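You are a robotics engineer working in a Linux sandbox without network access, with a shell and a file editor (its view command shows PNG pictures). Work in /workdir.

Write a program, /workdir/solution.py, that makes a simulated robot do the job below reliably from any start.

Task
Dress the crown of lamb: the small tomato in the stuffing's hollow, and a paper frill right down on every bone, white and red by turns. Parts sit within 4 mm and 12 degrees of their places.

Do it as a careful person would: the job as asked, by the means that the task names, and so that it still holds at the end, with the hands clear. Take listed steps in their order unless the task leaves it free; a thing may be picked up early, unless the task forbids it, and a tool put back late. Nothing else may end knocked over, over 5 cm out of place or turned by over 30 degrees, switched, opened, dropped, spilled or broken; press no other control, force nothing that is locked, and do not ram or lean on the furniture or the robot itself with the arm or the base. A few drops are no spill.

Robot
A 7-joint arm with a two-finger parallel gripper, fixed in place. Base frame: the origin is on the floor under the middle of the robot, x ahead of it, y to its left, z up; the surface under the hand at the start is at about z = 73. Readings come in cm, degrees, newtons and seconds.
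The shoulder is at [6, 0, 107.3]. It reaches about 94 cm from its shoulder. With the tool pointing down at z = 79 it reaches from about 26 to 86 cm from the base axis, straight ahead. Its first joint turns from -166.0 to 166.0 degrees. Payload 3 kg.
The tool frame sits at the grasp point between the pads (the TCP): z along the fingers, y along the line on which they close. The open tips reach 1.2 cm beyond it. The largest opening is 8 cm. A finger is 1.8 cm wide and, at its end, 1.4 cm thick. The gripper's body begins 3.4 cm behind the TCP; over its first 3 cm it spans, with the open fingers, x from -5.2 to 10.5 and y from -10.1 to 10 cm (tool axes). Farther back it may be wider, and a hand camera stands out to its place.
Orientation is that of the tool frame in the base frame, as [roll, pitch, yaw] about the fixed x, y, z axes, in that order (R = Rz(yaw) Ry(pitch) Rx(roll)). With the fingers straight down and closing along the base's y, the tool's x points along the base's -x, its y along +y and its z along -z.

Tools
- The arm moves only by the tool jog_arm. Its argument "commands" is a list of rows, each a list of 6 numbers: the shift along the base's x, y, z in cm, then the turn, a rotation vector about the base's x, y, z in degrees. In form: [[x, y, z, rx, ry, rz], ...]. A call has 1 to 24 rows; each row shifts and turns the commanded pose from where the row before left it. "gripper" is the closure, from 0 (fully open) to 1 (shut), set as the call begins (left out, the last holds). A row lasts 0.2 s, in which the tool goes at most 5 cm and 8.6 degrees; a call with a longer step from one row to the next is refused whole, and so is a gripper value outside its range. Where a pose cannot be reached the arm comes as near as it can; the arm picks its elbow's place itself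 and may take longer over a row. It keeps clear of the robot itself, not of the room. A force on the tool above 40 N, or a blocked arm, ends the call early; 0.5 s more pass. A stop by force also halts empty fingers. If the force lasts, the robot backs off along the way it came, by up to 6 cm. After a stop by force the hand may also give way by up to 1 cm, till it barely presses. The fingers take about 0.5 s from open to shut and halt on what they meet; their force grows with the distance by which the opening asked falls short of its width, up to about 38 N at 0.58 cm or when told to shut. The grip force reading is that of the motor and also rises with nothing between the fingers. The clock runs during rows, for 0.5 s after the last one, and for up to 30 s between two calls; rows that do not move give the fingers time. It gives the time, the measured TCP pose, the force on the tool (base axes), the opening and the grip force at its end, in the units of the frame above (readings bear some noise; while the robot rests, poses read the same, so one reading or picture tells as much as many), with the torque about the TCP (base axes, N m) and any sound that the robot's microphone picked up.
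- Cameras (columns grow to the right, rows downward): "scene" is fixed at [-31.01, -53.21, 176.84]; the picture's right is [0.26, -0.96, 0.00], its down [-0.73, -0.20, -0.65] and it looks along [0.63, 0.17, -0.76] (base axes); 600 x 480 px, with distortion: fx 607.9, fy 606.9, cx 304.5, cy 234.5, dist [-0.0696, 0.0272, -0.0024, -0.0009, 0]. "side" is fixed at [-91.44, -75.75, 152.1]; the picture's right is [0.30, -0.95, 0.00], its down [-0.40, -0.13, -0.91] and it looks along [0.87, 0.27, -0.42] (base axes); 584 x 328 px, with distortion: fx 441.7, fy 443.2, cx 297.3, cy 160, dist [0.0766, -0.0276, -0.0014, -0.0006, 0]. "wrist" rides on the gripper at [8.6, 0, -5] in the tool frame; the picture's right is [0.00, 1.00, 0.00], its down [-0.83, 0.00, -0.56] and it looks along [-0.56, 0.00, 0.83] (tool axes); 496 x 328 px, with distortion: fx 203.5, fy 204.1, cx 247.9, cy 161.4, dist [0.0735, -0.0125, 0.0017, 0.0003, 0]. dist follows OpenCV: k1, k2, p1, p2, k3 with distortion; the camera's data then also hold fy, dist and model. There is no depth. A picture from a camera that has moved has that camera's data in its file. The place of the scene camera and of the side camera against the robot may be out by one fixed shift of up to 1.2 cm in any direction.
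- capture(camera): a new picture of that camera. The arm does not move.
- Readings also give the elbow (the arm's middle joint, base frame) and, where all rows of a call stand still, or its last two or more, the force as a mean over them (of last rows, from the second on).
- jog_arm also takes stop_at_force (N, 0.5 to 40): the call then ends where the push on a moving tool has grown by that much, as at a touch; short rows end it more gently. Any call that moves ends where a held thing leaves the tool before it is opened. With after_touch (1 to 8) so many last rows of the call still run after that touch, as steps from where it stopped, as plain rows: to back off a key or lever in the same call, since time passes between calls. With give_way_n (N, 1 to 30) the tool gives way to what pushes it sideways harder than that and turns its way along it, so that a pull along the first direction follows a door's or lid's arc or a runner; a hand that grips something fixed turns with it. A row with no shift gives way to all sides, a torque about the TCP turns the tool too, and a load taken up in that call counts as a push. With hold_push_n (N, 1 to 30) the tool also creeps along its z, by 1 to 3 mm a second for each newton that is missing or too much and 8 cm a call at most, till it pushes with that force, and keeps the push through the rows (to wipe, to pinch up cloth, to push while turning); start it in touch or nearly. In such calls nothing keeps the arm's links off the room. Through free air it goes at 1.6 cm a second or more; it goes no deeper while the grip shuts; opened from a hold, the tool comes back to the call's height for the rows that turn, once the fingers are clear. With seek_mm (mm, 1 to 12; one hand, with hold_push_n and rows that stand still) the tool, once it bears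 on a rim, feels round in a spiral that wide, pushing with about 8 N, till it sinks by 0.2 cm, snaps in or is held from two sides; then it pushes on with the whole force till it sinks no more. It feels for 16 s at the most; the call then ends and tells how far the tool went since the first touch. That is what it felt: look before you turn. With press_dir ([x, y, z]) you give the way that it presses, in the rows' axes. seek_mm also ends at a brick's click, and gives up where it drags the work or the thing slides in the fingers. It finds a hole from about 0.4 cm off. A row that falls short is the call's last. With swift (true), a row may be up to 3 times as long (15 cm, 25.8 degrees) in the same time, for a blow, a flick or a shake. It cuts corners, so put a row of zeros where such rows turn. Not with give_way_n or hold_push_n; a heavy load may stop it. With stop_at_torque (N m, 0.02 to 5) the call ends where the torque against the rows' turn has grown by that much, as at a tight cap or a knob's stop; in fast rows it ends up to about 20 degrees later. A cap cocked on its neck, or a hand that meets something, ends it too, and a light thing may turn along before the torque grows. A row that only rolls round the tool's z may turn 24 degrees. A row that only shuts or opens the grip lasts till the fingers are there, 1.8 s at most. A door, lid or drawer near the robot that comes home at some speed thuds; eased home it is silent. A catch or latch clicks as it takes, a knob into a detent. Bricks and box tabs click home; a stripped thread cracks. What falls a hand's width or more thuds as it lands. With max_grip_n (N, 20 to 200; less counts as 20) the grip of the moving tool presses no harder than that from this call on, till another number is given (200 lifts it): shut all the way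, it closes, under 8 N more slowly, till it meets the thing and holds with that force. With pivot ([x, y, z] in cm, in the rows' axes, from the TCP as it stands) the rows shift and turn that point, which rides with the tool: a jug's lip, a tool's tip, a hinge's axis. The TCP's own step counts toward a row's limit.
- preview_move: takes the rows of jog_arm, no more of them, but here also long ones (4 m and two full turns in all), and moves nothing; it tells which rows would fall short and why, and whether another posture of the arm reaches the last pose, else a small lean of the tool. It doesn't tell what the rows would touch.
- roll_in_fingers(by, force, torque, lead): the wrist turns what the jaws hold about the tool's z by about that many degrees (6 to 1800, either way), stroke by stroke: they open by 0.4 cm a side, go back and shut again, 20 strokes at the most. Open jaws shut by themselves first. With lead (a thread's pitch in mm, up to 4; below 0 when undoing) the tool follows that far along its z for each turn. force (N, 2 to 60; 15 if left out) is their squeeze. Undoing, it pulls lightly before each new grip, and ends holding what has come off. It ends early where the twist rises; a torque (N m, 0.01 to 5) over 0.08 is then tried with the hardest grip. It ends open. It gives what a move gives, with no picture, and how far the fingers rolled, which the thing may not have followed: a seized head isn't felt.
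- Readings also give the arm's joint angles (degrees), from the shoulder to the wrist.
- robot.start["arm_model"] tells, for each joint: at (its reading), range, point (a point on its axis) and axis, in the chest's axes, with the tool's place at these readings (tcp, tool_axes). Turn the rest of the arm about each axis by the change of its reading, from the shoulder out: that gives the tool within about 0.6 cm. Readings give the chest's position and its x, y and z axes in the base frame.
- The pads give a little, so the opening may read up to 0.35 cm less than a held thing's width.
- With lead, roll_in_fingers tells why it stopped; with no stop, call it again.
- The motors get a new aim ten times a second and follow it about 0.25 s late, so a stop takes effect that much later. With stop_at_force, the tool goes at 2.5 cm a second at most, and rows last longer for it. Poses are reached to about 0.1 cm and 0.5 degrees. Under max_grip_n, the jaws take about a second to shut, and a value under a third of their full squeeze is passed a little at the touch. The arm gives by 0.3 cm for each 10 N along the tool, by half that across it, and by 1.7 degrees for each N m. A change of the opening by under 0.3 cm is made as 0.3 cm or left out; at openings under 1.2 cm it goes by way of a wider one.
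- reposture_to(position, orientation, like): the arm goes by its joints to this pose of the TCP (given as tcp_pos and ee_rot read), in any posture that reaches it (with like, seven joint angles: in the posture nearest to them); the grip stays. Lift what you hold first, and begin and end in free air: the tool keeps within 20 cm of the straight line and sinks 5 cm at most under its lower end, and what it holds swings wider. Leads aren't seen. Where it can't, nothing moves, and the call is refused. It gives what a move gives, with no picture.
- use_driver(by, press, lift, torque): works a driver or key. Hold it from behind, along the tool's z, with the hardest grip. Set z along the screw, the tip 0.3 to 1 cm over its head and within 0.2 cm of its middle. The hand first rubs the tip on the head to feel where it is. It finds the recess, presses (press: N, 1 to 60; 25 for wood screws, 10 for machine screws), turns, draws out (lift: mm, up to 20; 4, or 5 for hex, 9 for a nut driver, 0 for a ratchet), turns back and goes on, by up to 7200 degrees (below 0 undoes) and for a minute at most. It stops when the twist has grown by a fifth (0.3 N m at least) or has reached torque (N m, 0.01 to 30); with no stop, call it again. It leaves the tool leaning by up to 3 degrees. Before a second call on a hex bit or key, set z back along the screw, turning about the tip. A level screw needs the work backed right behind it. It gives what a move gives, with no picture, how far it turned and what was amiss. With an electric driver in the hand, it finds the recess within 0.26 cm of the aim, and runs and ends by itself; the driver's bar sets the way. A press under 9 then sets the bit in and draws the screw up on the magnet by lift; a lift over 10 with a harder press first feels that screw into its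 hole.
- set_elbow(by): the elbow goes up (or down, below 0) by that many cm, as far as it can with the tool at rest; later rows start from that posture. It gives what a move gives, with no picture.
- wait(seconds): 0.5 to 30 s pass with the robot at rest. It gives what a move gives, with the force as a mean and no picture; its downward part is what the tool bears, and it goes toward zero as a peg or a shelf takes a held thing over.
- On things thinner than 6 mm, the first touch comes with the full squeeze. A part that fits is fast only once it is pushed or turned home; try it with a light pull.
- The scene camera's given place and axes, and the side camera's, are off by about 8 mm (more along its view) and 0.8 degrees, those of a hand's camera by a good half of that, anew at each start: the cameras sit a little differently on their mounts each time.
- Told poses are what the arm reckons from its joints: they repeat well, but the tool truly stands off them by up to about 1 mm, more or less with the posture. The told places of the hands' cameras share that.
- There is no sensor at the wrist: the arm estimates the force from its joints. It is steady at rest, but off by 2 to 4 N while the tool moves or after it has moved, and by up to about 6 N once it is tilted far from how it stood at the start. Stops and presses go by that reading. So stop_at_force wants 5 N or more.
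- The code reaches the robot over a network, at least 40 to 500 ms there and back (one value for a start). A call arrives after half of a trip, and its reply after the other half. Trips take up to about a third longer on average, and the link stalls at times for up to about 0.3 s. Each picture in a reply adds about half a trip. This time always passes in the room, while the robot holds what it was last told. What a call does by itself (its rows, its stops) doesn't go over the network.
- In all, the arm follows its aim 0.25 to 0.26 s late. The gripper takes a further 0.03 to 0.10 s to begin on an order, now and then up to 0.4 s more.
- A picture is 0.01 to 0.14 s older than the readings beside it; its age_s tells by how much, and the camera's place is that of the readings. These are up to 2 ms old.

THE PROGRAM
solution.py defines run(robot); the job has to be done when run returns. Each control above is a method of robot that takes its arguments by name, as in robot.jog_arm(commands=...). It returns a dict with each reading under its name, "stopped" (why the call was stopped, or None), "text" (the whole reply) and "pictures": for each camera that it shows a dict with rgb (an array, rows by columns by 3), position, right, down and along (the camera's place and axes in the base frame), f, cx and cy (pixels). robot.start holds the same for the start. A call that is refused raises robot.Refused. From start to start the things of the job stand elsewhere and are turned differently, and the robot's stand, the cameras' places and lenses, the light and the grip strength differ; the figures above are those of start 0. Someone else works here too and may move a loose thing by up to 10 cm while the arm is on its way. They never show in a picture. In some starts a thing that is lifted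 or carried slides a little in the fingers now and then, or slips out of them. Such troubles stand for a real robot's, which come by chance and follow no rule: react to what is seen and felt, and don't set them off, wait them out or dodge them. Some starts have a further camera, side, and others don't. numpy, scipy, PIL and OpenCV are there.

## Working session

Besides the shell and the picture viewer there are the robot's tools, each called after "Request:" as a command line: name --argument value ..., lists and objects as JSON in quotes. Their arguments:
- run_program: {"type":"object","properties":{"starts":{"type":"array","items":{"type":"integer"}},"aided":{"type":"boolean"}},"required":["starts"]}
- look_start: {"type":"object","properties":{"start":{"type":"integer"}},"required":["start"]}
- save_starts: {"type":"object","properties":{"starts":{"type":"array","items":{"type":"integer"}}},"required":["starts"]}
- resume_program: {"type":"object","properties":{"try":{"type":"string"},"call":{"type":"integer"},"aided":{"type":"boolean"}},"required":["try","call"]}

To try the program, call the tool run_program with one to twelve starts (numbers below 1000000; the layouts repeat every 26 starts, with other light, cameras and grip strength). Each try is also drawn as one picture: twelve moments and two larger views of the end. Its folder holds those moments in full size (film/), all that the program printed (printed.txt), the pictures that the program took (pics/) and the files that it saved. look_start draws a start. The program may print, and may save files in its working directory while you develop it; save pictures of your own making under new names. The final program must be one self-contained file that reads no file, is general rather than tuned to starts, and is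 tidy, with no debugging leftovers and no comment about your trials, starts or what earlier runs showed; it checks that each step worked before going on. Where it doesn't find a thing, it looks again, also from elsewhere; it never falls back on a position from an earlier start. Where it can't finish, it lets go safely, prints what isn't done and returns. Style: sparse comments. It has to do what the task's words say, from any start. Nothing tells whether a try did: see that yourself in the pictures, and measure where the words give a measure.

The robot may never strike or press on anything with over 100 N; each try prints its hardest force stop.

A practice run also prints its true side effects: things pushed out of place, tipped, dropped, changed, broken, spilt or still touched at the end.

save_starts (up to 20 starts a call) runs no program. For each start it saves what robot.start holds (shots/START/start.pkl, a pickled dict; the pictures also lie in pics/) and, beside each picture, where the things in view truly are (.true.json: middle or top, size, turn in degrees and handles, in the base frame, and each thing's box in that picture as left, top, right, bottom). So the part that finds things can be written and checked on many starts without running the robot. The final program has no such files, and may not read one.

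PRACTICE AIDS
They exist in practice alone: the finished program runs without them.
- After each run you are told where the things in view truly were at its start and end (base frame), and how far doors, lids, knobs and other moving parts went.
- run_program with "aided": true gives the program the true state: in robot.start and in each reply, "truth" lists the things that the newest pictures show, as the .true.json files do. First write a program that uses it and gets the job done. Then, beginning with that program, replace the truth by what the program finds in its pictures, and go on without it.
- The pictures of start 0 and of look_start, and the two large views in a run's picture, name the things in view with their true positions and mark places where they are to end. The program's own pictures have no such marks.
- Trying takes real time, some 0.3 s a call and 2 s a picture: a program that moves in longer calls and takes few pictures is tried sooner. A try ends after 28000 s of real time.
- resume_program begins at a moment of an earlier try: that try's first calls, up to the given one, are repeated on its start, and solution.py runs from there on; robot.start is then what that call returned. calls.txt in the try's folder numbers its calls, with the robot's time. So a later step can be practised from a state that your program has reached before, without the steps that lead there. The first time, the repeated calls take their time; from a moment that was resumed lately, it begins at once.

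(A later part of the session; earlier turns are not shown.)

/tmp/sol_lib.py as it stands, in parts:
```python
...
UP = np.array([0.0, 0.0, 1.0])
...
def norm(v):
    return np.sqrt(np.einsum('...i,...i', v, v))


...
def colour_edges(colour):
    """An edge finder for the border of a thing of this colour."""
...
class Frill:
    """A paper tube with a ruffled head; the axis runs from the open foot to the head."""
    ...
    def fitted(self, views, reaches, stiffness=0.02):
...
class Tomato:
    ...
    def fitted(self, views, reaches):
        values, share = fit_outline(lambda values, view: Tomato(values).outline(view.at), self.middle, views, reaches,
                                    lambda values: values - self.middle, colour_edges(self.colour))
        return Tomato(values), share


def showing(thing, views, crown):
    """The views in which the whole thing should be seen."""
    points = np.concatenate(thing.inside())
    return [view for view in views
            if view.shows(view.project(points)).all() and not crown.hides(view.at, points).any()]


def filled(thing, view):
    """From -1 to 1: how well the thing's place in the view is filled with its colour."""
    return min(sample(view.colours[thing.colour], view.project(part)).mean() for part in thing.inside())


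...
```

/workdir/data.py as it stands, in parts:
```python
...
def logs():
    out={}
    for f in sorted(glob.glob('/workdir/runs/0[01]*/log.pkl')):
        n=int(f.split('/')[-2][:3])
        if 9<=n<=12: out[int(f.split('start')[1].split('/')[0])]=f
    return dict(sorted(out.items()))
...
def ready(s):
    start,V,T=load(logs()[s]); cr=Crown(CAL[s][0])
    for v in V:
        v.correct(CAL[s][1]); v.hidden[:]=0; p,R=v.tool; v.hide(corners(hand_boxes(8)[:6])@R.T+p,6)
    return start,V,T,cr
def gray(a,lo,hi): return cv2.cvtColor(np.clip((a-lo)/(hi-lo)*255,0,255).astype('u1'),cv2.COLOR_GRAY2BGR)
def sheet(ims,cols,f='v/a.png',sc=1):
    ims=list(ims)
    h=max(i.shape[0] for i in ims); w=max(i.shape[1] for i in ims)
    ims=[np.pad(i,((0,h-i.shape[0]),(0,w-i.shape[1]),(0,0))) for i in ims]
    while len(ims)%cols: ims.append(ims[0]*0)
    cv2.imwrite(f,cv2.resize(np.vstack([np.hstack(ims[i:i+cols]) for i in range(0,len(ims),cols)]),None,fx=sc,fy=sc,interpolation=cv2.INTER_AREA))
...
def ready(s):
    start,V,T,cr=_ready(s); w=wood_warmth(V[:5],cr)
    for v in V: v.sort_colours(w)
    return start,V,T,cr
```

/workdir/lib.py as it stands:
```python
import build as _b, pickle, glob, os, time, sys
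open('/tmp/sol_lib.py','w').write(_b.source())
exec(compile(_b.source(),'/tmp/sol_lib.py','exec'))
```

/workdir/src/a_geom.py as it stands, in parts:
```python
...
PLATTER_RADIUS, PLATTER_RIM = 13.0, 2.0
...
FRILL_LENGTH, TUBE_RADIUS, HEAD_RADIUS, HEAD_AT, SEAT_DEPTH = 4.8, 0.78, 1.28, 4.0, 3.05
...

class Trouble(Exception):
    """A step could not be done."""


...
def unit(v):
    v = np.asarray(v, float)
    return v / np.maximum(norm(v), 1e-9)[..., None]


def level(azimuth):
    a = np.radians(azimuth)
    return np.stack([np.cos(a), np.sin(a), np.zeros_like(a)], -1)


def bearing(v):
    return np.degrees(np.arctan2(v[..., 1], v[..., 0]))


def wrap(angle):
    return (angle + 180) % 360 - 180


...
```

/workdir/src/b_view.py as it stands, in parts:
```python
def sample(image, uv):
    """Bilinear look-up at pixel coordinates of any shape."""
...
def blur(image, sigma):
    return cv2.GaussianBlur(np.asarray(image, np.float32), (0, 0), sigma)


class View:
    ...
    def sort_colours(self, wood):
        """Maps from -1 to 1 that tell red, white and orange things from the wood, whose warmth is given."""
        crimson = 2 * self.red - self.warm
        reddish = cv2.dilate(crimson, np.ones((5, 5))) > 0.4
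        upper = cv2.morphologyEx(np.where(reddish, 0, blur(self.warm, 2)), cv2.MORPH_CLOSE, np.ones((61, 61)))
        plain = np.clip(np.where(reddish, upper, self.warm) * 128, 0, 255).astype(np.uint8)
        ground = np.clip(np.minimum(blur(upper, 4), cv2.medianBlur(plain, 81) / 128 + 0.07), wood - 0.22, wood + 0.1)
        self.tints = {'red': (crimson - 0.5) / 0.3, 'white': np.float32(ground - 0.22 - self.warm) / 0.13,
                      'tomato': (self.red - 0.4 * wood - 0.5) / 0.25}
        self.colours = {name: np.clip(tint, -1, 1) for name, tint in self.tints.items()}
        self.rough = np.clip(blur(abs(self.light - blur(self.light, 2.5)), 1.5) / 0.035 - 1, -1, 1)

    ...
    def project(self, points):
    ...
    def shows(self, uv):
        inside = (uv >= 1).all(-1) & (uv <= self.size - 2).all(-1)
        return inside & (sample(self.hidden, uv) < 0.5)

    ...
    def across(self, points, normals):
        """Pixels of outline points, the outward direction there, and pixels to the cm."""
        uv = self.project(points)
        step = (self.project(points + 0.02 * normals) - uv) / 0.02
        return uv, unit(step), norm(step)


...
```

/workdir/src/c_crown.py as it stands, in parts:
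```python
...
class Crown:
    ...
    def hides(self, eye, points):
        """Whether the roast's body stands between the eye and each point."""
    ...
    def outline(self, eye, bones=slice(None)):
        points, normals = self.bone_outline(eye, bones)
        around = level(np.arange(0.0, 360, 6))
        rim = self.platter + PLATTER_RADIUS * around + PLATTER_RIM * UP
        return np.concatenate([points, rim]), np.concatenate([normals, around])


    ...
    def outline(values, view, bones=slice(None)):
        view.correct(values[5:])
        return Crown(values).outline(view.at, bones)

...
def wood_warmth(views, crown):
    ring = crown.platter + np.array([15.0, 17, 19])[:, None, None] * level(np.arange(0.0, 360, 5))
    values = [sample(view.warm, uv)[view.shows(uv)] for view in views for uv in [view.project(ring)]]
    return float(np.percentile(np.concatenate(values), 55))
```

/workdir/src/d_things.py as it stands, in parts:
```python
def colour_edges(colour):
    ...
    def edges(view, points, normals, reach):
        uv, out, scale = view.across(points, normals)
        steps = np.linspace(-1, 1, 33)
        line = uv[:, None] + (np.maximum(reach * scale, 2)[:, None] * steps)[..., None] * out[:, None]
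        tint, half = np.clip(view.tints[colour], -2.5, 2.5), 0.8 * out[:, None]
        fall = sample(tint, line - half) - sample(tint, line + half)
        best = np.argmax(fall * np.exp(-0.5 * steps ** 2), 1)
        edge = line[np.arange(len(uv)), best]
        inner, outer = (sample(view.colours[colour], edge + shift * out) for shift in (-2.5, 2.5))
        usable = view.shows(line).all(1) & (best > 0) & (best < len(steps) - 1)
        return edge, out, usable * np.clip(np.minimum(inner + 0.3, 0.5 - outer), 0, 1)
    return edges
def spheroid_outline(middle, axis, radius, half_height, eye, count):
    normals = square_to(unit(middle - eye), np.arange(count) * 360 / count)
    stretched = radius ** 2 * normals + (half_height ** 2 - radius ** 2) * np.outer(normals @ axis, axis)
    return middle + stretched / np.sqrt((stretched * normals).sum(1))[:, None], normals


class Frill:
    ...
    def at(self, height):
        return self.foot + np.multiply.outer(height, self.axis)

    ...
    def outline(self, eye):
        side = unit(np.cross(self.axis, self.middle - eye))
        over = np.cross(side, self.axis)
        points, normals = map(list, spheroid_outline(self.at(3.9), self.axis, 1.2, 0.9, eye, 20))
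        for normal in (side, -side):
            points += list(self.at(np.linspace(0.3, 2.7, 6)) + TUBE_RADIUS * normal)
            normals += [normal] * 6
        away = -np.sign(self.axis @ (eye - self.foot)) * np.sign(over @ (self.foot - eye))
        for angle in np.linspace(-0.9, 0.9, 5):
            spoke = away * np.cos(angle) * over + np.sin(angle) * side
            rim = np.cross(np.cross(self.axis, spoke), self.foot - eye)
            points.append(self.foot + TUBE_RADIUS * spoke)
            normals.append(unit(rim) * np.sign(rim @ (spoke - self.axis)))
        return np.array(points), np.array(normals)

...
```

```bash
cd /workdir && cat > t_shape.py <<'E'
from data import *
ims=[]
for s in (1,9,24,3):
    start,V,T,cr=ready(s); F=[t for t in T if t['name']=='paper frill' and not t['tilt']]
    c=[t for t in T if 'lamb' in t['name']][0]; off=np.r_[cr.middle[:2]-c['centre'][:2],0]
    n={'red':0,'white':0}
    for v in (V[9],V[10],V[6],V[5]):
      for t in F:
        f=Frill('red',np.array(t['centre'])+off+1.6*UP,UP)
        if not showing(f,[v],cr): continue
        col='red' if filled(f,v)>0.3 else 'white'; f.colour=col
        if n[col]>=4 or norm(f.head-v.at)>24: continue
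        n[col]+=1
        g,_=f.fitted([v],(.3,.2),stiffness=1)
        u=v.project(f.middle); k=7; A=np.array([[k,0,110-k*u[0]*1],[0,k,110-k*u[1]]],float); A[:,:]*=1
        k=220/(6.5*v.focal[0]/((f.middle-v.at)@v.axes[:,2])); A=np.array([[k,0,110-k*u[0]],[0,k,110-k*u[1]]])
        im=cv2.warpAffine(np.clip(v.rgb[:,:,::-1]*1.5,0,255).astype('u1'),A,(220,220),flags=cv2.INTER_CUBIC)
        P,N=f.outline(v.at); e,o,w=colour_edges(col)(v,P,N,.35)
        for p in v.project(P): cv2.circle(im,tuple((A@[*p,1]).round().astype(int)),1,(0,255,0),-1)
        for p,ww in zip(e,w):
            if ww>.3: cv2.circle(im,tuple((A@[*p,1]).round().astype(int)),1,(255,100,0),-1)
        ims.append(im)
sheet(ims,8)
E
python3 t_shape.py
```

```text
(no output)
```

View /workdir/v/a.png

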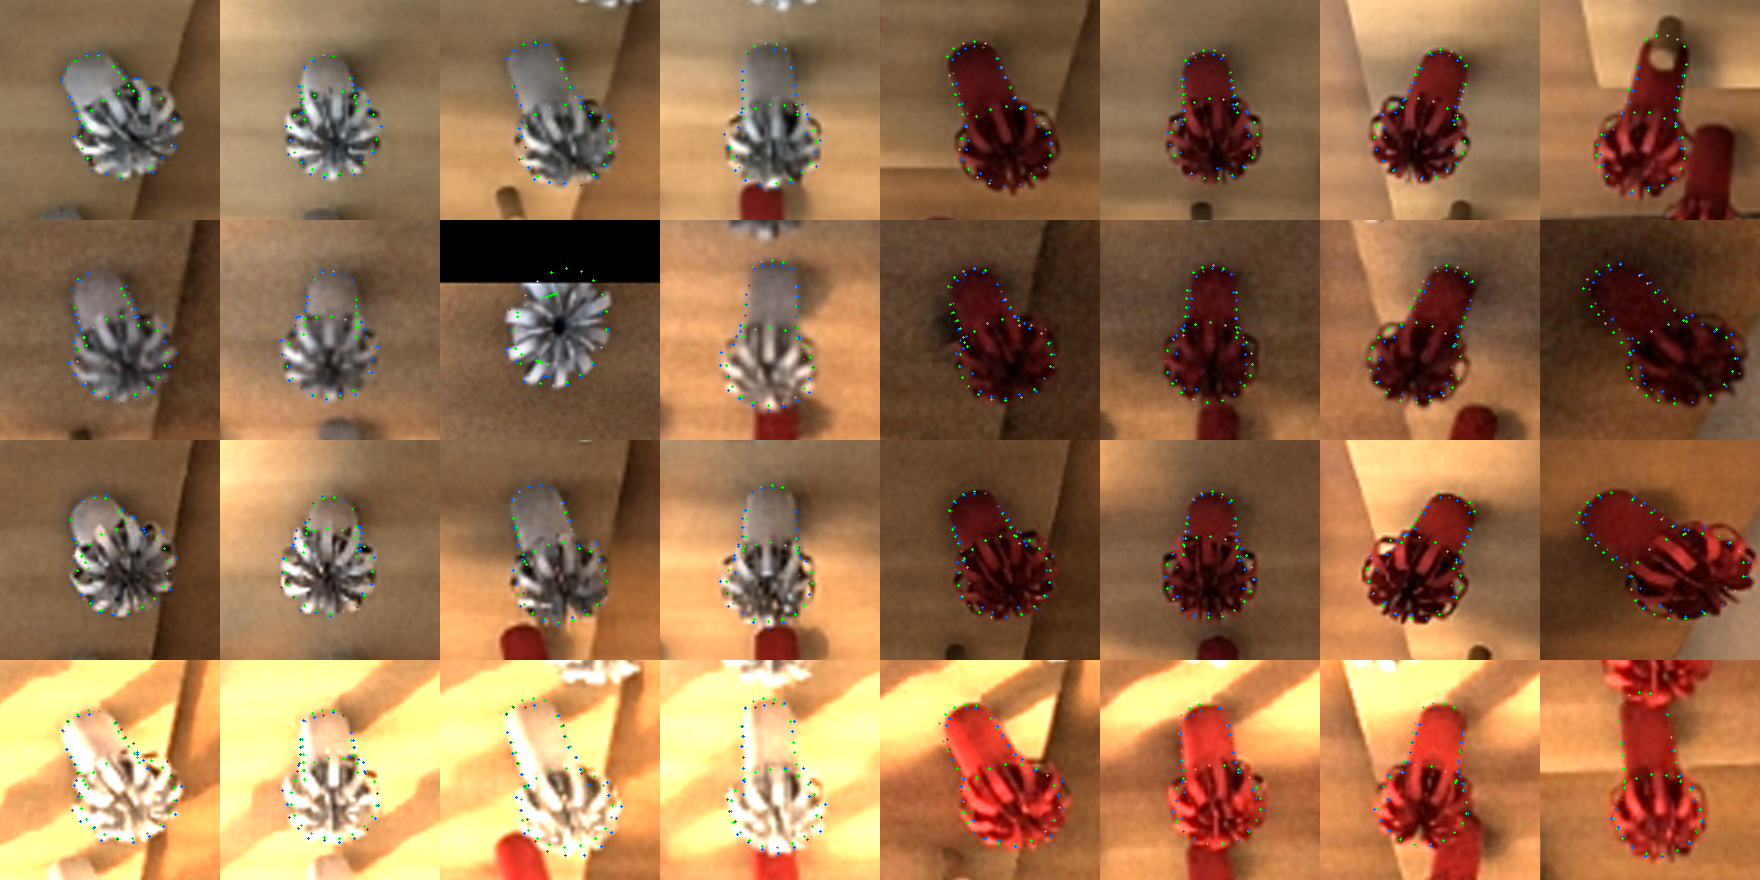

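```bash
cd /workdir && cat > t_shape.py <<'E'
from data import *
D={'red':[],'white':[]}
for s in list(logs())[::2]+[1,3]:
    start,V,T,cr=ready(s); F=[t for t in T if t['name']=='paper frill' and not t['tilt']]
    c=[t for t in T if 'lamb' in t['name']][0]; off=np.r_[cr.middle[:2]-c['centre'][:2],0]
    for t in F:
        f=Frill('red',np.array(t['centre'])+off+1.6*UP,UP); vs=showing(f,V[:11],cr)
        if len(vs)<3: continue
        f.colour='red' if np.mean([filled(f,v) for v in vs])>0.3 else 'white'
        for v in vs:
            P,N=f.outline(v.at); e,o,w=colour_edges(f.colour)(v,P,N,.35); uv,out,sc=v.across(P,N)
            d=((e-uv)*out).sum(1)/sc
            D[f.colour]+=[(i,N[i,2],d[i],w[i],sc[i]) for i in range(len(P)) if w[i]>.5]
for c,L in D.items():
    L=np.array(L); print(c)
    H=L[L[:,0]<20]
    print(' head',[(b,round(np.median(H[abs(H[:,1]-b)<.1,2]),2)) for b in np.round(np.arange(-.6,1,.2),1) if (abs(H[:,1]-b)<.1).sum()>20])
    print(' tube',[round(np.median(L[(L[:,0]==20+i)|(L[:,0]==26+i),2]),2) for i in range(6)],'foot',[round(np.median(L[L[:,0]==32+i,2]),2) for i in range(5)])
    print(' by scale',[(b,round(np.median(L[(abs(L[:,4]-b)<2)&(L[:,0]>=20)&(L[:,0]<32),2]),2),round(np.median(H[abs(H[:,4]-b)<2,2]),2)) for b in (6,10,14)])
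E
python3 t_shape.py | sed 's/np.float64//g'
```

```text
red
 head [((-0.6), (-0.04)), ((-0.4), (-0.07)), ((-0.2), (-0.09)), ((0.0), (-0.11)), ((0.2), (-0.09)), ((0.4), (-0.04)), ((0.6), (-0.04)), ((0.8), (-0.02))]
 tube [(-0.09), (-0.08), (-0.09), (-0.09), (-0.07), (-0.02)] foot [(-0.18), (-0.18), (-0.18), (-0.17), (-0.15)]
 by scale [(6, (-0.11), (-0.09)), (10, (-0.04), (-0.04)), (14, (-0.02), (-0.04))]
white
 head [((-0.6), (0.11)), ((-0.4), (0.11)), ((-0.2), (0.09)), ((0.0), (0.07)), ((0.2), (0.09)), ((0.4), (0.11)), ((0.6), (0.13)), ((0.8), (0.14))]
 tube [(0.02), (0.04), (0.04), (0.04), (0.07), (0.13)] foot [(-0.04), (-0.02), (-0.02), (0.0), (0.0)]
 by scale [(6, (0.02), (0.11)), (10, (0.07), (0.09)), (14, (0.04), (0.11))]
```

```bash
cd /workdir && python3 - <<'E'
p='/workdir/src/d_things.py'
s=open(p).read()
s=s.replace("return edge, out, usable * np.clip(np.minimum(inner + 0.3, 0.5 - outer), 0, 1)","return edge - EDGE_BLEED[colour] * out, out, usable * np.clip(np.minimum(inner + 0.3, 0.5 - outer), 0, 1)")
s=s.replace("spheroid_outline(self.at(3.9), self.axis, 1.2, 0.9, eye, 20)","spheroid_outline(self.at(3.92), self.axis, 1.21, 0.96, eye, 20)")
s=s.replace("points.append(self.foot + TUBE_RADIUS * spoke)","points.append(self.at(0.1) + TUBE_RADIUS * spoke)")
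open(p,'w').write(s)
p='/workdir/src/a_geom.py'
s=open(p).read()
s=s.replace('''

class Trouble''','''
# Pixels by which each colour seems to spread past its true border.
EDGE_BLEED = {'white': 0.5, 'red': -0.55, 'tomato': 0.0}


class Trouble''',1)
open(p,'w').write(s)
p='/workdir/src/b_view.py'
s=open(p).read()
s=s.replace('''        self.rough = np.clip(''','''        self.wood = np.float32((self.warm > wood - 0.22) & (self.colours['white'] < 0) & ~reddish)
        self.rough = np.clip(''')
open(p,'w').write(s)
E
cat > src/e_room.py <<'E'


class Upright:
    """A wall or a leaning card that rises from a straight line on the table."""

    def __init__(self, point, facing, ends):
        self.point, self.facing, self.ends = point, facing, ends
        self.along, self.normal = np.cross(UP, facing), facing

    def distance(self, points):
        offset = points - self.point
        along, ahead = offset @ self.along, offset @ self.normal
        beside = np.maximum(self.ends[0] - along, along - self.ends[1])
        return np.hypot(np.maximum(ahead, 0), np.maximum(beside, 0)) + np.minimum(np.maximum(ahead, beside), 0)

    def find_lean(self, views, crown):
        """Lean back to the slope at which the print looks alike in all views; a plain face stays vertical."""
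        along, up = np.meshgrid(np.arange(max(self.ends[0], -30), min(self.ends[1], 30), 0.4), np.arange(3, 18, 0.4))
        best = 0.5
        for lean in np.radians(np.arange(0, 62, 2)):
            slope = np.cos(lean) * UP - np.sin(lean) * self.facing
            points = self.point + along[..., None] * self.along + up[..., None] * slope
            prints = []
            for view in views:
                uv = view.project(points)
                light = sample(view.light, uv)
                prints.append((view.shows(uv) & ~crown.hides(view.at, points)) * (blur(light, 1) - blur(light, 5)))
            prints = np.array(prints).reshape(len(views), -1)
            products, powers = prints @ prints.T, prints ** 2 @ (prints != 0).T
            pairs = np.triu_indices(len(views), 1)
            match = products[pairs].sum() / (np.sqrt(powers * powers.T)[pairs].sum() + 0.002 * along.size)
            if match > best:
                best, self.normal = match, np.cross(self.along, slope)
        self.match = best


class Room:
    """What stands round the crown: uprights, and clutter as columns on the table."""
    STEP = 0.5

    def __init__(self, views, crown, shoulder):
        span = np.arange(-60, 60.1, self.STEP)
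        self.cells = crown.platter + np.stack([*np.meshgrid(span, span, indexing='ij'), np.zeros((len(span),) * 2)], -1)
        wood = seen = 0
        for view in views:
            uv = view.project(self.cells)
            weight = (view.shows(uv) & ~crown.hides(view.at, self.cells)) * unit(view.at - self.cells)[..., 2] ** 3
            wood, seen = wood + weight * sample(view.wood, uv), seen + weight
        self.seen = seen > 0.05
        self.off_platter = norm(self.cells - crown.platter) > PLATTER_RADIUS + 2.5
        patches, _ = ndi.label(ndi.binary_opening(self.seen & (wood > 0.5 * seen) & self.off_platter, iterations=2))
        sizes = np.bincount(patches.ravel())
        self.bare = (patches > 0) & (sizes[patches] > 600)
        self.uprights = [upright for upright in self.borders() if (shoulder - upright.point) @ upright.facing > 0]
        for upright in self.uprights:
            upright.find_lean(views, crown)
        self.columns = self.clutter(views, crown, self.seen & (wood < 0.25 * seen))

    def is_bare(self, points):
        index = np.round((points - self.cells[0, 0])[..., :2] / self.STEP).astype(int)
        return self.bare[tuple(np.moveaxis(np.clip(index, 0, len(self.bare) - 1), -1, 0))]

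    def borders(self):
        slope = np.stack([*np.gradient(blur(self.bare, 3)), np.zeros(self.bare.shape)], -1)
        known = ndi.binary_erosion(self.seen & self.off_platter, iterations=2)
        border = self.bare & ~ndi.binary_erosion(self.bare) & known
        points, inward = self.cells[border], unit(slope[border])
        facings = level(np.arange(0.0, 360))
        for _ in range(6):
            bins = np.round((points - self.cells[0, 0]) @ facings.T + 200).astype(int)
            votes = [np.bincount(column[aligned], minlength=400) for column, aligned in zip(bins.T, facings @ inward.T > 0.93)]
            angle, offset = np.unravel_index(np.argmax(votes), (360, 400))
            on = (bins[:, angle] == offset) & (inward @ facings[angle] > 0.93)
            if on.sum() * self.STEP < 11:
                return
            for _ in range(3):
                point = points[on].mean(0)
                facing = np.linalg.svd(points[on, :2] - point[:2], full_matrices=False)[2][1]
                facing = np.append(facing * np.sign(facing @ facings[angle, :2]), 0)
                on = (abs((points - point) @ facing) < 0.7) & (inward @ facing > 0.9)
            points, inward = points[~on], inward[~on]
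            along = np.arange(-150, 150.0, self.STEP)
            line = point + along[:, None] * np.cross(UP, facing)
            runs, _ = ndi.label(~ndi.binary_opening(self.is_bare(line - 1.5 * facing), iterations=2))
            span = along[runs == runs[len(along) // 2]]
            if runs[len(along) // 2] and np.ptp(span) > 20:
                yield Upright(point - 0.5 * self.STEP * facing, facing, (span[0], span[-1]))

    def clutter(self, views, crown, covered):
        """The tops of the columns that no view sees past."""
        spots = self.cells[::2, ::2][(ndi.binary_opening(covered) & self.off_platter)[::2, ::2]]
        spots = spots[norm(spots - crown.platter) < 42]
        for upright in self.uprights:
            spots = spots[upright.distance(spots) > 1.5]
        heights = np.arange(1.0, 26)
        points = spots[:, None] + heights[:, None] * UP
        clear = np.zeros(points.shape[:2], bool)
        for view in views:
            uv = view.project(points)
            clear |= view.shows(uv) & (sample(cv2.erode(view.wood, np.ones((3, 3))), uv) > 0.9) & ~crown.hides(view.at, points)
        clear = ndi.minimum_filter1d(clear, 5, axis=1, origin=-2, mode='nearest')
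        clear[:, -1] = True
        return spots + heights[clear.argmax(1), None] * UP
E
cat > t_room.py <<'E'
from data import *
ims=[]
n=int(sys.argv[1])
for s in [int(a) for a in sys.argv[2:]] or logs():
    start,V,T,cr=ready(s); t0=time.time()
    c=[t for t in T if 'lamb' in t['name']][0]; yaw=c['yaw']+90.; X=level(yaw);Y=np.cross(UP,X)
    r=Room(V[:n],cr,np.array([6,0,107.3]))
    print(s,'%.1f'%(time.time()-t0),' | '.join('f%.0f d%.1f (%.0f,%.0f) lean%.0f m%.2f'%(wrap(bearing(u.facing)-yaw),(cr.middle-u.point)@u.facing,*((u.point-cr.middle)@u.along+np.array(u.ends)),np.degrees(np.arcsin(u.normal[2])),u.match) for u in r.uprights))
    im=np.zeros(r.bare.shape+(3,),'u1'); im[r.seen]=90; im[r.bare]=(60,110,160)
    for u in r.uprights: im[u.distance(r.cells)<0,0]=200
    for p in r.columns:
        i,j=np.round((p-r.cells[0,0])[:2]/.5).astype(int); h=p[2]-73; im[i:i+2,j:j+2]=(0,255-min(h*12,255),min(h*12,255))
    im=np.ascontiguousarray(im[::-1,::-1]); cv2.putText(im,str(s),(2,14),0,.5,(255,255,255)); ims.append(im)
sheet(ims,7)
E
python3 t_room.py 5
```

```text
0 0.6 f-89 d42.1 (-156,144) lean0 m0.50 | f180 d17.6 (-33,11) lean28 m0.93 | f-107 d-5.5 (20,181) lean30 m0.65 | f88 d44.9 (-41,27) lean60 m0.64
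1 0.6 f-90 d42.2 (-150,150) lean0 m0.50 | f118 d-15.1 (-184,-17) lean0 m0.50 | f-178 d18.9 (-26,17) lean26 m0.93 | f-111 d-8.5 (23,183) lean34 m0.67
2 0.4 f-89 d42.2 (-155,145) lean0 m0.50 | f-179 d18.2 (-32,12) lean26 m0.88 | f-178 d2.5 (-15,15) lean0 m0.50
3 0.7 f-89 d42.3 (-148,151) lean0 m0.50 | f116 d-13.8 (-189,-26) lean0 m0.50 | f178 d16.7 (-25,19) lean28 m0.89 | f-118 d-9.1 (23,184) lean32 m0.59 | f160 d-0.6 (-15,15) lean0 m0.50
4 0.6 f-89 d42.4 (-156,66) lean0 m0.50 | f178 d18.3 (-36,7) lean28 m0.95 | f180 d40.5 (-119,45) lean0 m0.50 | f-98 d-5.1 (19,179) lean40 m0.57
5 0.6 f-90 d42.1 (-160,140) lean0 m0.50 | f-179 d18.9 (-34,9) lean28 m0.96 | f-178 d39.3 (-119,47) lean0 m0.50 | f-106 d-3.4 (20,180) lean42 m0.58
6 0.4 f-88 d43.0 (-158,0) lean0 m0.50 | f-107 d-6.6 (18,183) lean30 m0.55 | f88 d44.9 (-37,13) lean0 m0.50
7 0.7 f-89 d42.5 (-157,-3) lean0 m0.50 | f179 d17.1 (-29,15) lean26 m0.92 | f126 d-11.9 (-195,-28) lean52 m0.51 | f-107 d-9.3 (20,181) lean30 m0.64 | f-175 d38.2 (-108,56) lean0 m0.50
8 0.6 f-179 d18.0 (-33,10) lean26 m0.93 | f179 d41.1 (-11,180) lean0 m0.50 | f-180 d-15.9 (29,186) lean0 m0.50 | f-98 d-7.7 (20,180) lean40 m0.51
9 0.7 f-89 d42.6 (-156,6) lean0 m0.50 | f176 d16.8 (-36,8) lean28 m0.95 | f-106 d-3.7 (-15,179) lean0 m0.50 | f-179 d40.8 (-8,187) lean0 m0.50 | f89 d45.0 (-38,-5) lean60 m0.57
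10 0.6 f123 d-13.8 (-189,-26) lean0 m0.50 | f-177 d16.2 (-26,18) lean28 m0.92 | f-109 d-10.4 (22,46) lean38 m0.78 | f-88 d42.6 (-171,6) lean0 m0.50
11 0.8 f179 d41.0 (29,182) lean0 m0.50 | f-89 d42.3 (-162,137) lean0 m0.50 | f180 d15.2 (-175,2) lean28 m0.95 | f-97 d-0.9 (-15,178) lean0 m0.50 | f88 d44.8 (-38,20) lean0 m0.50
12 0.7 f-89 d42.4 (-152,148) lean0 m0.50 | f-112 d-11.4 (22,185) lean46 m0.54 | f178 d16.9 (-25,19) lean28 m0.90 | f-179 d40.2 (1,190) lean0 m0.50
13 0.8 f-89 d42.2 (-161,139) lean0 m0.50 | f-180 d40.4 (-117,183) lean0 m0.50 | f179 d16.9 (-37,6) lean28 m0.95 | f-97 d-4.4 (-15,177) lean0 m0.50 | f89 d45.3 (-38,14) lean0 m0.50
14 0.8 f-89 d42.3 (-148,151) lean0 m0.50 | f175 d16.8 (-30,13) lean28 m0.92 | f-179 d40.5 (1,190) lean0 m0.50 | f-111 d-8.3 (20,181) lean30 m0.56 | f122 d-12.7 (-194,-30) lean0 m0.50
15 0.8 f-89 d42.1 (-147,152) lean0 m0.50 | f177 d17.6 (-24,19) lean28 m0.92 | f178 d42.2 (4,181) lean0 m0.50 | f113 d-14.0 (-189,-26) lean40 m0.60 | f89 d45.0 (-38,23) lean0 m0.50
16 0.6 f180 d40.5 (-116,183) lean0 m0.50 | f-178 d19.0 (-37,7) lean28 m0.91 | f-89 d42.2 (-164,44) lean0 m0.50 | f89 d45.1 (-38,32) lean60 m0.67
17 0.7 f-90 d42.2 (-163,137) lean0 m0.50 | f175 d15.9 (-176,1) lean28 m0.94 | f179 d40.6 (-125,45) lean0 m0.50 | f-98 d-0.6 (-15,178) lean0 m0.50
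18 0.6 f-90 d42.3 (-150,75) lean0 m0.50 | f-121 d-10.8 (25,189) lean34 m0.66 | f180 d16.4 (-21,23) lean28 m0.94 | f114 d-11.5 (-51,-23) lean34 m0.77
19 0.7 f-89 d42.0 (-148,151) lean0 m0.50 | f120 d-11.7 (-190,-25) lean42 m0.52 | f-180 d16.1 (-24,20) lean26 m0.94 | f-113 d-11.5 (22,183) lean32 m0.66 | f-176 d2.7 (-14,15) lean0 m0.50
20 0.6 f-89 d42.0 (-160,22) lean0 m0.50 | f175 d15.9 (-40,3) lean26 m0.92 | f131 d-15.8 (-193,-37) lean38 m0.73 | f88 d45.0 (-40,13) lean8 m0.63
21 0.6 f-89 d42.3 (-151,149) lean0 m0.50 | f179 d42.2 (-3,193) lean0 m0.50 | f90 d45.7 (-37,15) lean60 m0.59 | f-180 d15.7 (-27,16) lean26 m0.93
22 0.7 f-89 d42.2 (-154,146) lean0 m0.50 | f-176 d18.2 (-31,13) lean26 m0.87 | f-180 d40.5 (-119,46) lean0 m0.50 | f-103 d-7.1 (21,181) lean30 m0.55 | f125 d-16.2 (-186,-31) lean0 m0.50
23 0.7 f-90 d42.2 (-155,145) lean0 m0.50 | f-180 d40.2 (-7,193) lean0 m0.50 | f90 d45.6 (-37,25) lean60 m0.55 | f-110 d-8.1 (19,181) lean44 m0.56 | f122 d-16.4 (-184,-22) lean0 m0.50
24 0.8 f-90 d42.2 (-156,144) lean0 m0.50 | f-179 d40.1 (-112,188) lean0 m0.50 | f179 d18.0 (-35,9) lean28 m0.93 | f-103 d-4.7 (-15,180) lean0 m0.50 | f-177 d2.4 (-179,-18) lean60 m0.54
25 0.7 f-90 d42.2 (-153,146) lean0 m0.50 | f180 d19.2 (-31,13) lean28 m0.93 | f-180 d40.1 (-111,188) lean0 m0.50 | f-107 d-6.5 (22,183) lean32 m0.56 | f89 d45.2 (-37,23) lean60 m0.53
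38 0.6 f-89 d42.1 (-148,151) lean0 m0.50 | f-180 d40.8 (-107,193) lean0 m0.50 | f-110 d-12.0 (21,184) lean42 m0.62 | f178 d16.9 (-25,19) lean28 m0.93
```

View /workdir/v/a.png

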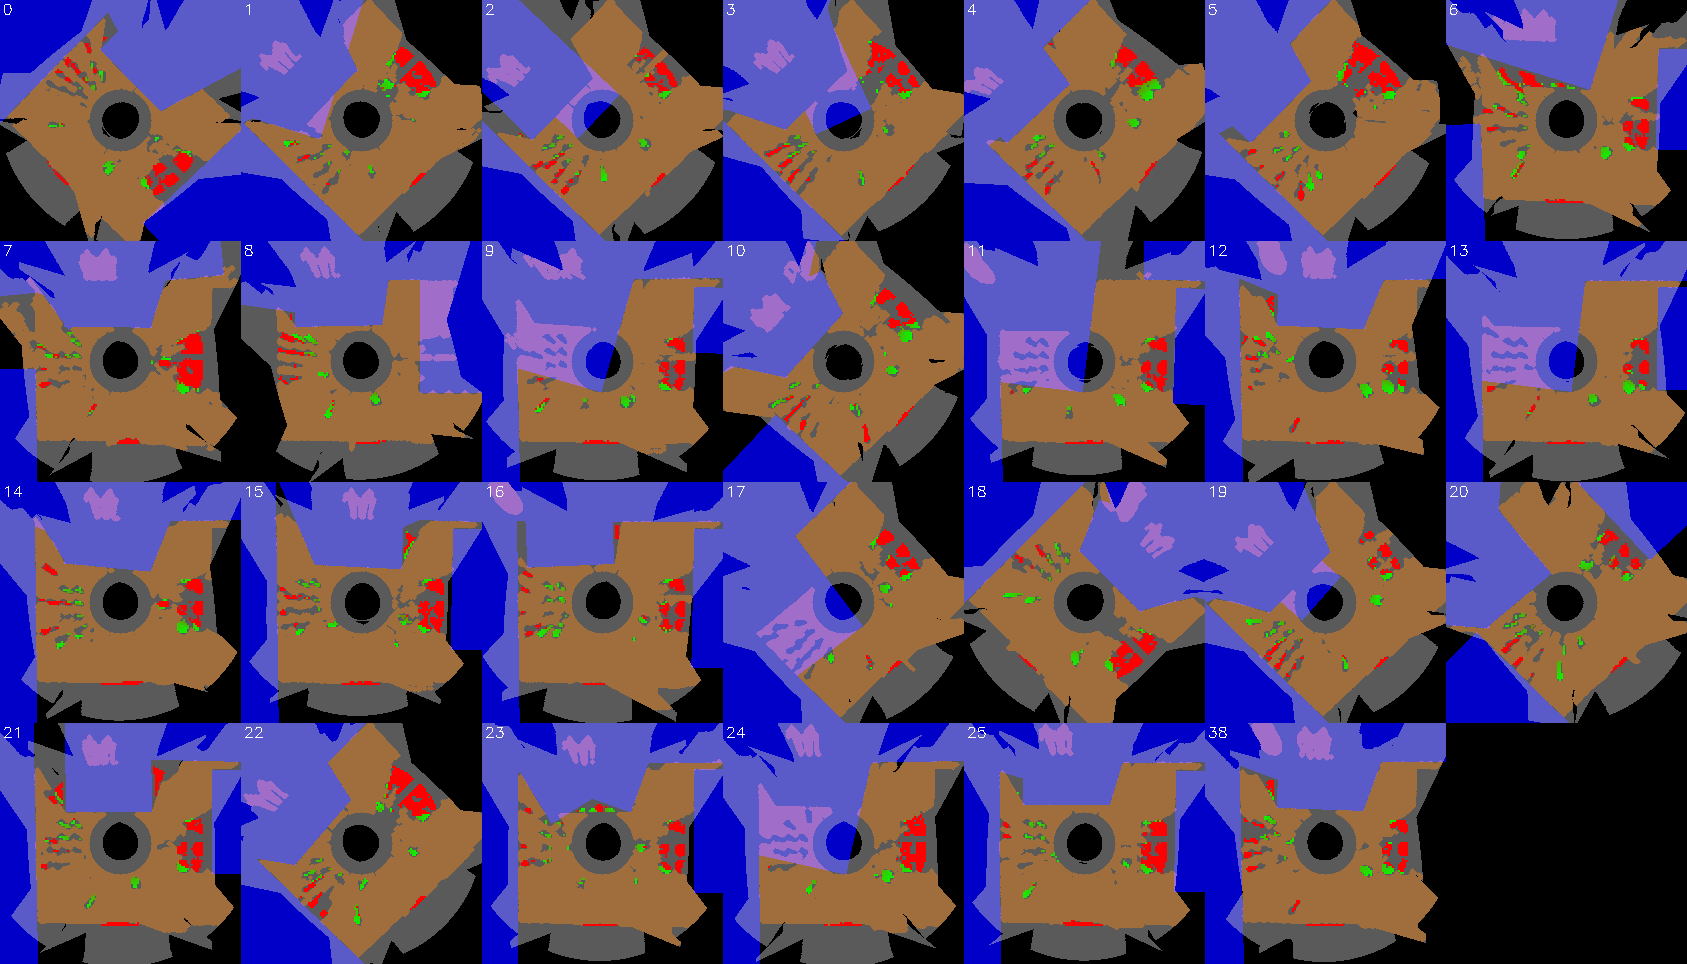

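```bash
cd /workdir && cat > t_col.py <<'E'
from data import *
ims=[]
for s,k in ((6,3),(7,3),(9,3),(20,3),(10,2)):
    start,V,T,cr=ready(s); v=V[k]; print(wood_warmth(V[:5],cr))
    ims+=[v.rgb[:,:,::-1],gray(v.warm,0,1),gray(v.wood,0,1)]
sheet(ims,3,sc=.8)
E
python3 t_col.py
```

```text
0.5554388165473938
0.6257501244544983
0.6584156155586243
0.4785899221897125
0.5957456231117249
```

View /workdir/v/a.png

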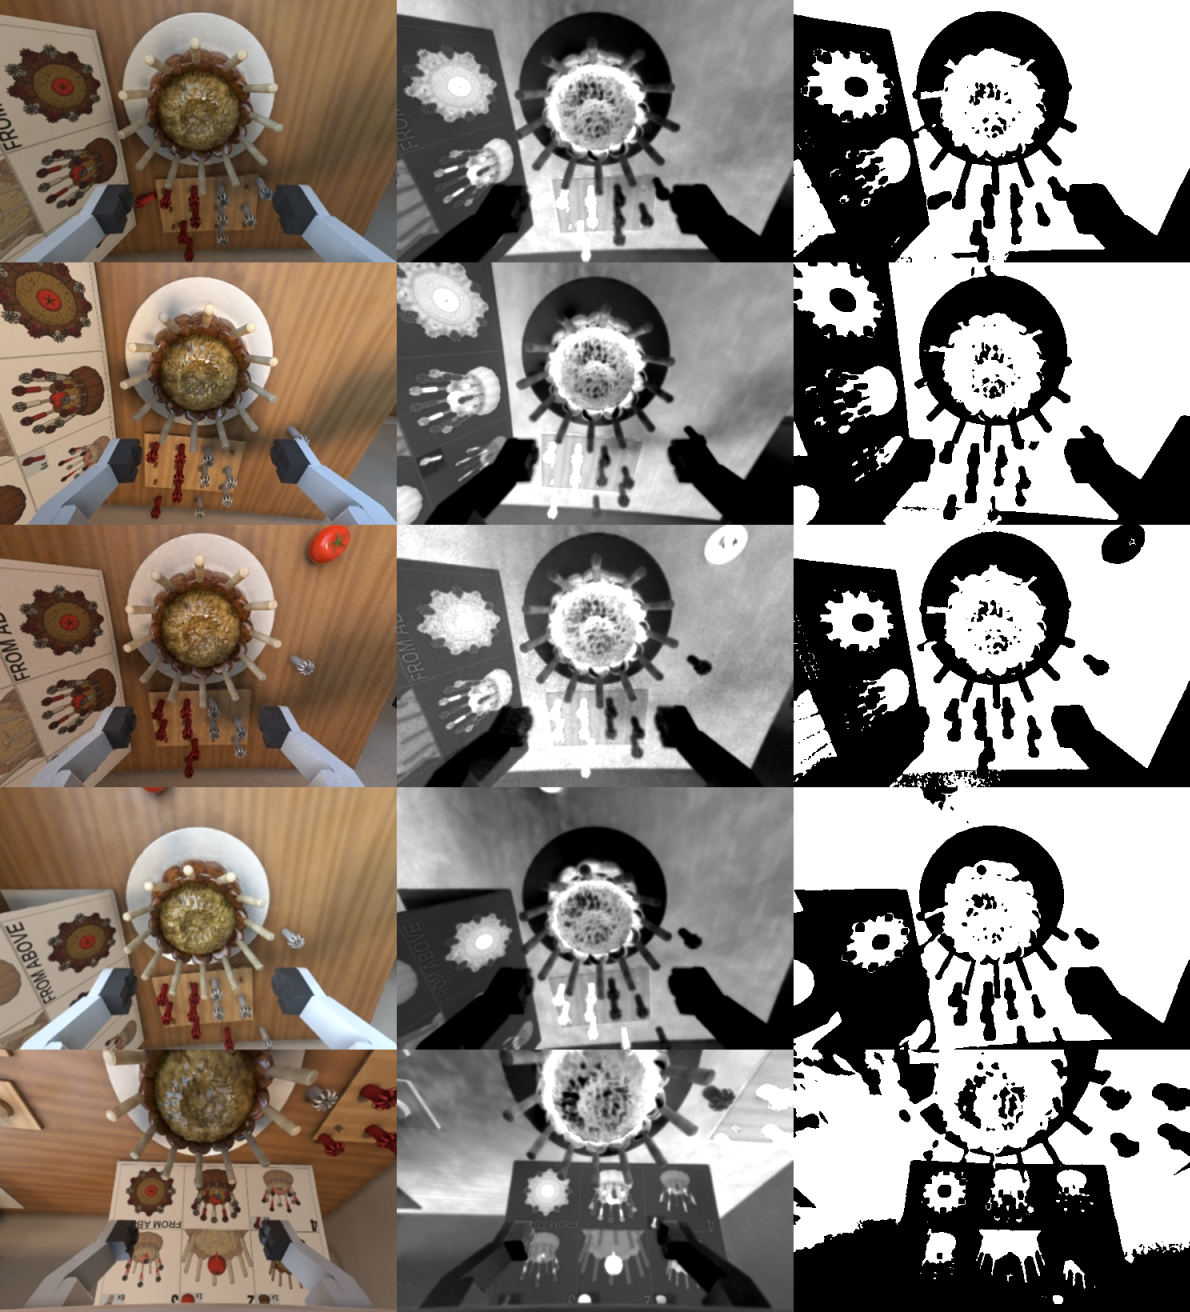

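```bash
cd /workdir && cat > src/e_room.py <<'E'


class Upright:
    """A wall or a leaning card that rises from a straight line on the table."""

    def __init__(self, point, facing, ends, views, crown):
        self.point, self.along = point, np.cross(UP, facing)
        self.normal, self.ends = facing, (-np.inf, np.inf)
        along, up = np.meshgrid(np.arange(max(ends[0], -30), min(ends[1], 30), 0.4), np.arange(3, 18, 0.4))
        best = 0.75
        for lean in np.radians(np.arange(0, 50, 2)):
            slope = np.cos(lean) * UP - np.sin(lean) * facing
            match = likeness(point + along[..., None] * self.along + up[..., None] * slope, views, crown)
            if match > best:
                best, self.normal, self.ends = match, np.cross(self.along, slope), ends
        self.match = best

    def distance(self, points):
        offset = points - self.point
        along, ahead = offset @ self.along, offset @ self.normal
        beside = np.maximum(self.ends[0] - along, along - self.ends[1])
        return np.hypot(np.maximum(ahead, 0), np.maximum(beside, 0)) + np.minimum(np.maximum(ahead, beside), 0)


def likeness(sheet, views, crown):
    """How well the views agree on a print that lies on this sheet of points."""
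    prints = []
    for view in views:
        uv = view.project(sheet)
        light = sample(view.light, uv)
        prints.append(((view.shows(uv) & ~crown.hides(view.at, sheet)) * (blur(light, 1) - blur(light, 5))).ravel())
    prints = np.array(prints)
    products, powers = prints @ prints.T, prints ** 2 @ (prints != 0).T
    pairs = np.triu_indices(len(views), 1)
    return products[pairs].sum() / (np.sqrt(powers * powers.T)[pairs].sum() + 0.002 * prints.shape[1])


class Room:
    """What stands round the crown: uprights, and clutter as columns on the table."""
    STEP = 0.5

    def __init__(self, views, crown, shoulder):
        span = np.arange(-60, 60.1, self.STEP)
        self.cells = crown.platter + np.stack([*np.meshgrid(span, span, indexing='ij'), np.zeros((len(span),) * 2)], -1)
        off_platter = norm(self.cells - crown.platter) > PLATTER_RADIUS + 1
        wood = weights = slope = 0
        for view in views:
            uv = view.project(self.cells)
            seen = view.shows(uv) & ~crown.hides(view.at, self.cells) & off_platter
            weight = ndi.binary_erosion(seen, iterations=2) * unit(view.at - self.cells)[..., 2] ** 3
            warmth = blur(sample(np.minimum(view.warm, 1.1), uv), 0.8)
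            rise = np.stack([*np.gradient(warmth), np.zeros(seen.shape)], -1) / 0.07
            slope = slope + (weight / np.maximum(norm(rise), 1))[..., None] * rise
            wood, weights = wood + weight * sample(view.wood, uv), weights + weight
        self.seen = weights > 0.04
        self.bare = self.seen & (wood > 0.6 * weights)
        self.slope = slope / (weights[..., None] + 0.01)
        self.uprights = [Upright(point, facing, ends, views, crown) for point, facing, ends in self.borders()
                         if min((shoulder - point) @ facing, (crown.platter - point) @ facing) > PLATTER_RADIUS - 1]
        self.columns = self.clutter(views, crown, self.seen & (wood < 0.25 * weights))

    def look_up(self, grid, points):
        index = np.round((points - self.cells[0, 0])[..., :2] / self.STEP).astype(int)
        return grid[tuple(np.moveaxis(np.clip(index, 0, len(grid) - 1), -1, 0))]

    def borders(self):
        """Long straight lines at which the wood ends: a point, the direction toward the wood, and the two ends."""
        strong = norm(self.slope) > 0.6
        points, inward = self.cells[strong], unit(self.slope[strong])
        facings = level(np.arange(0.0, 360))
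        for _ in range(10):
            bins = np.round((points - self.cells[0, 0]) @ facings.T + 200).astype(int)
            aligned = facings @ inward.T > 0.96
            votes = [np.bincount(column[chosen], minlength=400) for column, chosen in zip(bins.T, aligned)]
            angle, offset = np.unravel_index(np.argmax(votes), (360, 400))
            on = (bins[:, angle] == offset) & aligned[angle]
            if on.sum() < 50:
                return
            for _ in range(3):
                point = points[on].mean(0)
                facing = np.linalg.svd(points[on, :2] - point[:2], full_matrices=False)[2][1]
                facing = np.append(facing * np.sign(facing @ facings[angle, :2]), 0)
                on = (abs((points - point) @ facing) < 1.3) & (inward @ facing > 0.93)
            points, inward = points[~on], inward[~on]
            along = np.arange(-60, 60.0, self.STEP)
            line = point + along[:, None] * np.cross(UP, facing)
            present = self.look_up(self.slope, line) @ facing > 0.4
            runs, _ = ndi.label(~ndi.binary_opening(self.look_up(self.seen, line) & ~present, iterations=4))
            lengths = np.bincount(runs, present & (runs > 0)) * self.STEP
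            span = along[runs == lengths.argmax()]
            if lengths.max() > 25:
                yield point, facing, (span[0], span[-1])

    def clutter(self, views, crown, covered):
        """The tops of the columns that no view sees past."""
        spots = self.cells[::2, ::2][ndi.binary_opening(covered)[::2, ::2]]
        spots = spots[norm(spots - crown.platter) < 42]
        for upright in self.uprights:
            spots = spots[upright.distance(spots) > 1.5]
        heights = np.arange(1.0, CLUTTER_HEIGHT + 1)
        points = spots[:, None] + heights[:, None] * UP
        clear = np.zeros(points.shape[:2], bool)
        for view in views:
            uv = view.project(points)
            wood = sample(cv2.erode(view.wood, np.ones((3, 3))), uv) > 0.9
            clear |= wood & view.shows(uv) & ~crown.hides(view.at, points)
        clear = ndi.minimum_filter1d(clear, 5, axis=1, origin=-2, mode='nearest')
        clear[:, -1] = True
        return spots + heights[clear.argmax(1), None] * UP
E
sed -i 's/^PEG_GRID = .*/&\nCLUTTER_HEIGHT = 17.0/' src/a_geom.py
python3 t_room.py 5
```

```text
Traceback (most recent call last):
  File "/workdir/t_room.py", line 8, in <module>
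    print(s,'%.1f'%(time.time()-t0),' | '.join('f%.0f d%.1f (%.0f,%.0f) lean%.0f m%.2f'%(wrap(bearing(u.facing)-yaw),(cr.middle-u.point)@u.facing,*((u.point-cr.middle)@u.along+np.array(u.ends)),np.degrees(np.arcsin(u.normal[2])),u.match) for u in r.uprights))
                                    ~~~~~~~~~~^^^^^^^^^^^^^^^^^^^^^^^^^^^^^^^^^^^^^^^^^^^^^^^^^^^^^^^^^^^^^^^^^^^^^^^^^^^^^^^^^^^^^^^^^^^^^^^^^^^^^^^^^^^^^^^^^^^^^^^^^^^^^^^^^^^^^^^^^^^^^^^^^^^^^^^^^^^^^^^^^^^^^^^^^^^^^^^^^^^^^^^^^^^^^^^^^^^^^^^^^^^^^^^^^^^^
  File "/workdir/t_room.py", line 8, in <genexpr>
    print(s,'%.1f'%(time.time()-t0),' | '.join('f%.0f d%.1f (%.0f,%.0f) lean%.0f m%.2f'%(wrap(bearing(u.facing)-yaw),(cr.middle-u.point)@u.facing,*((u.point-cr.middle)@u.along+np.array(u.ends)),np.degrees(np.arcsin(u.normal[2])),u.match) for u in r.uprights))
                                                                                                      ^^^^^^^^
AttributeError: 'Upright' object has no attribute 'facing'
```

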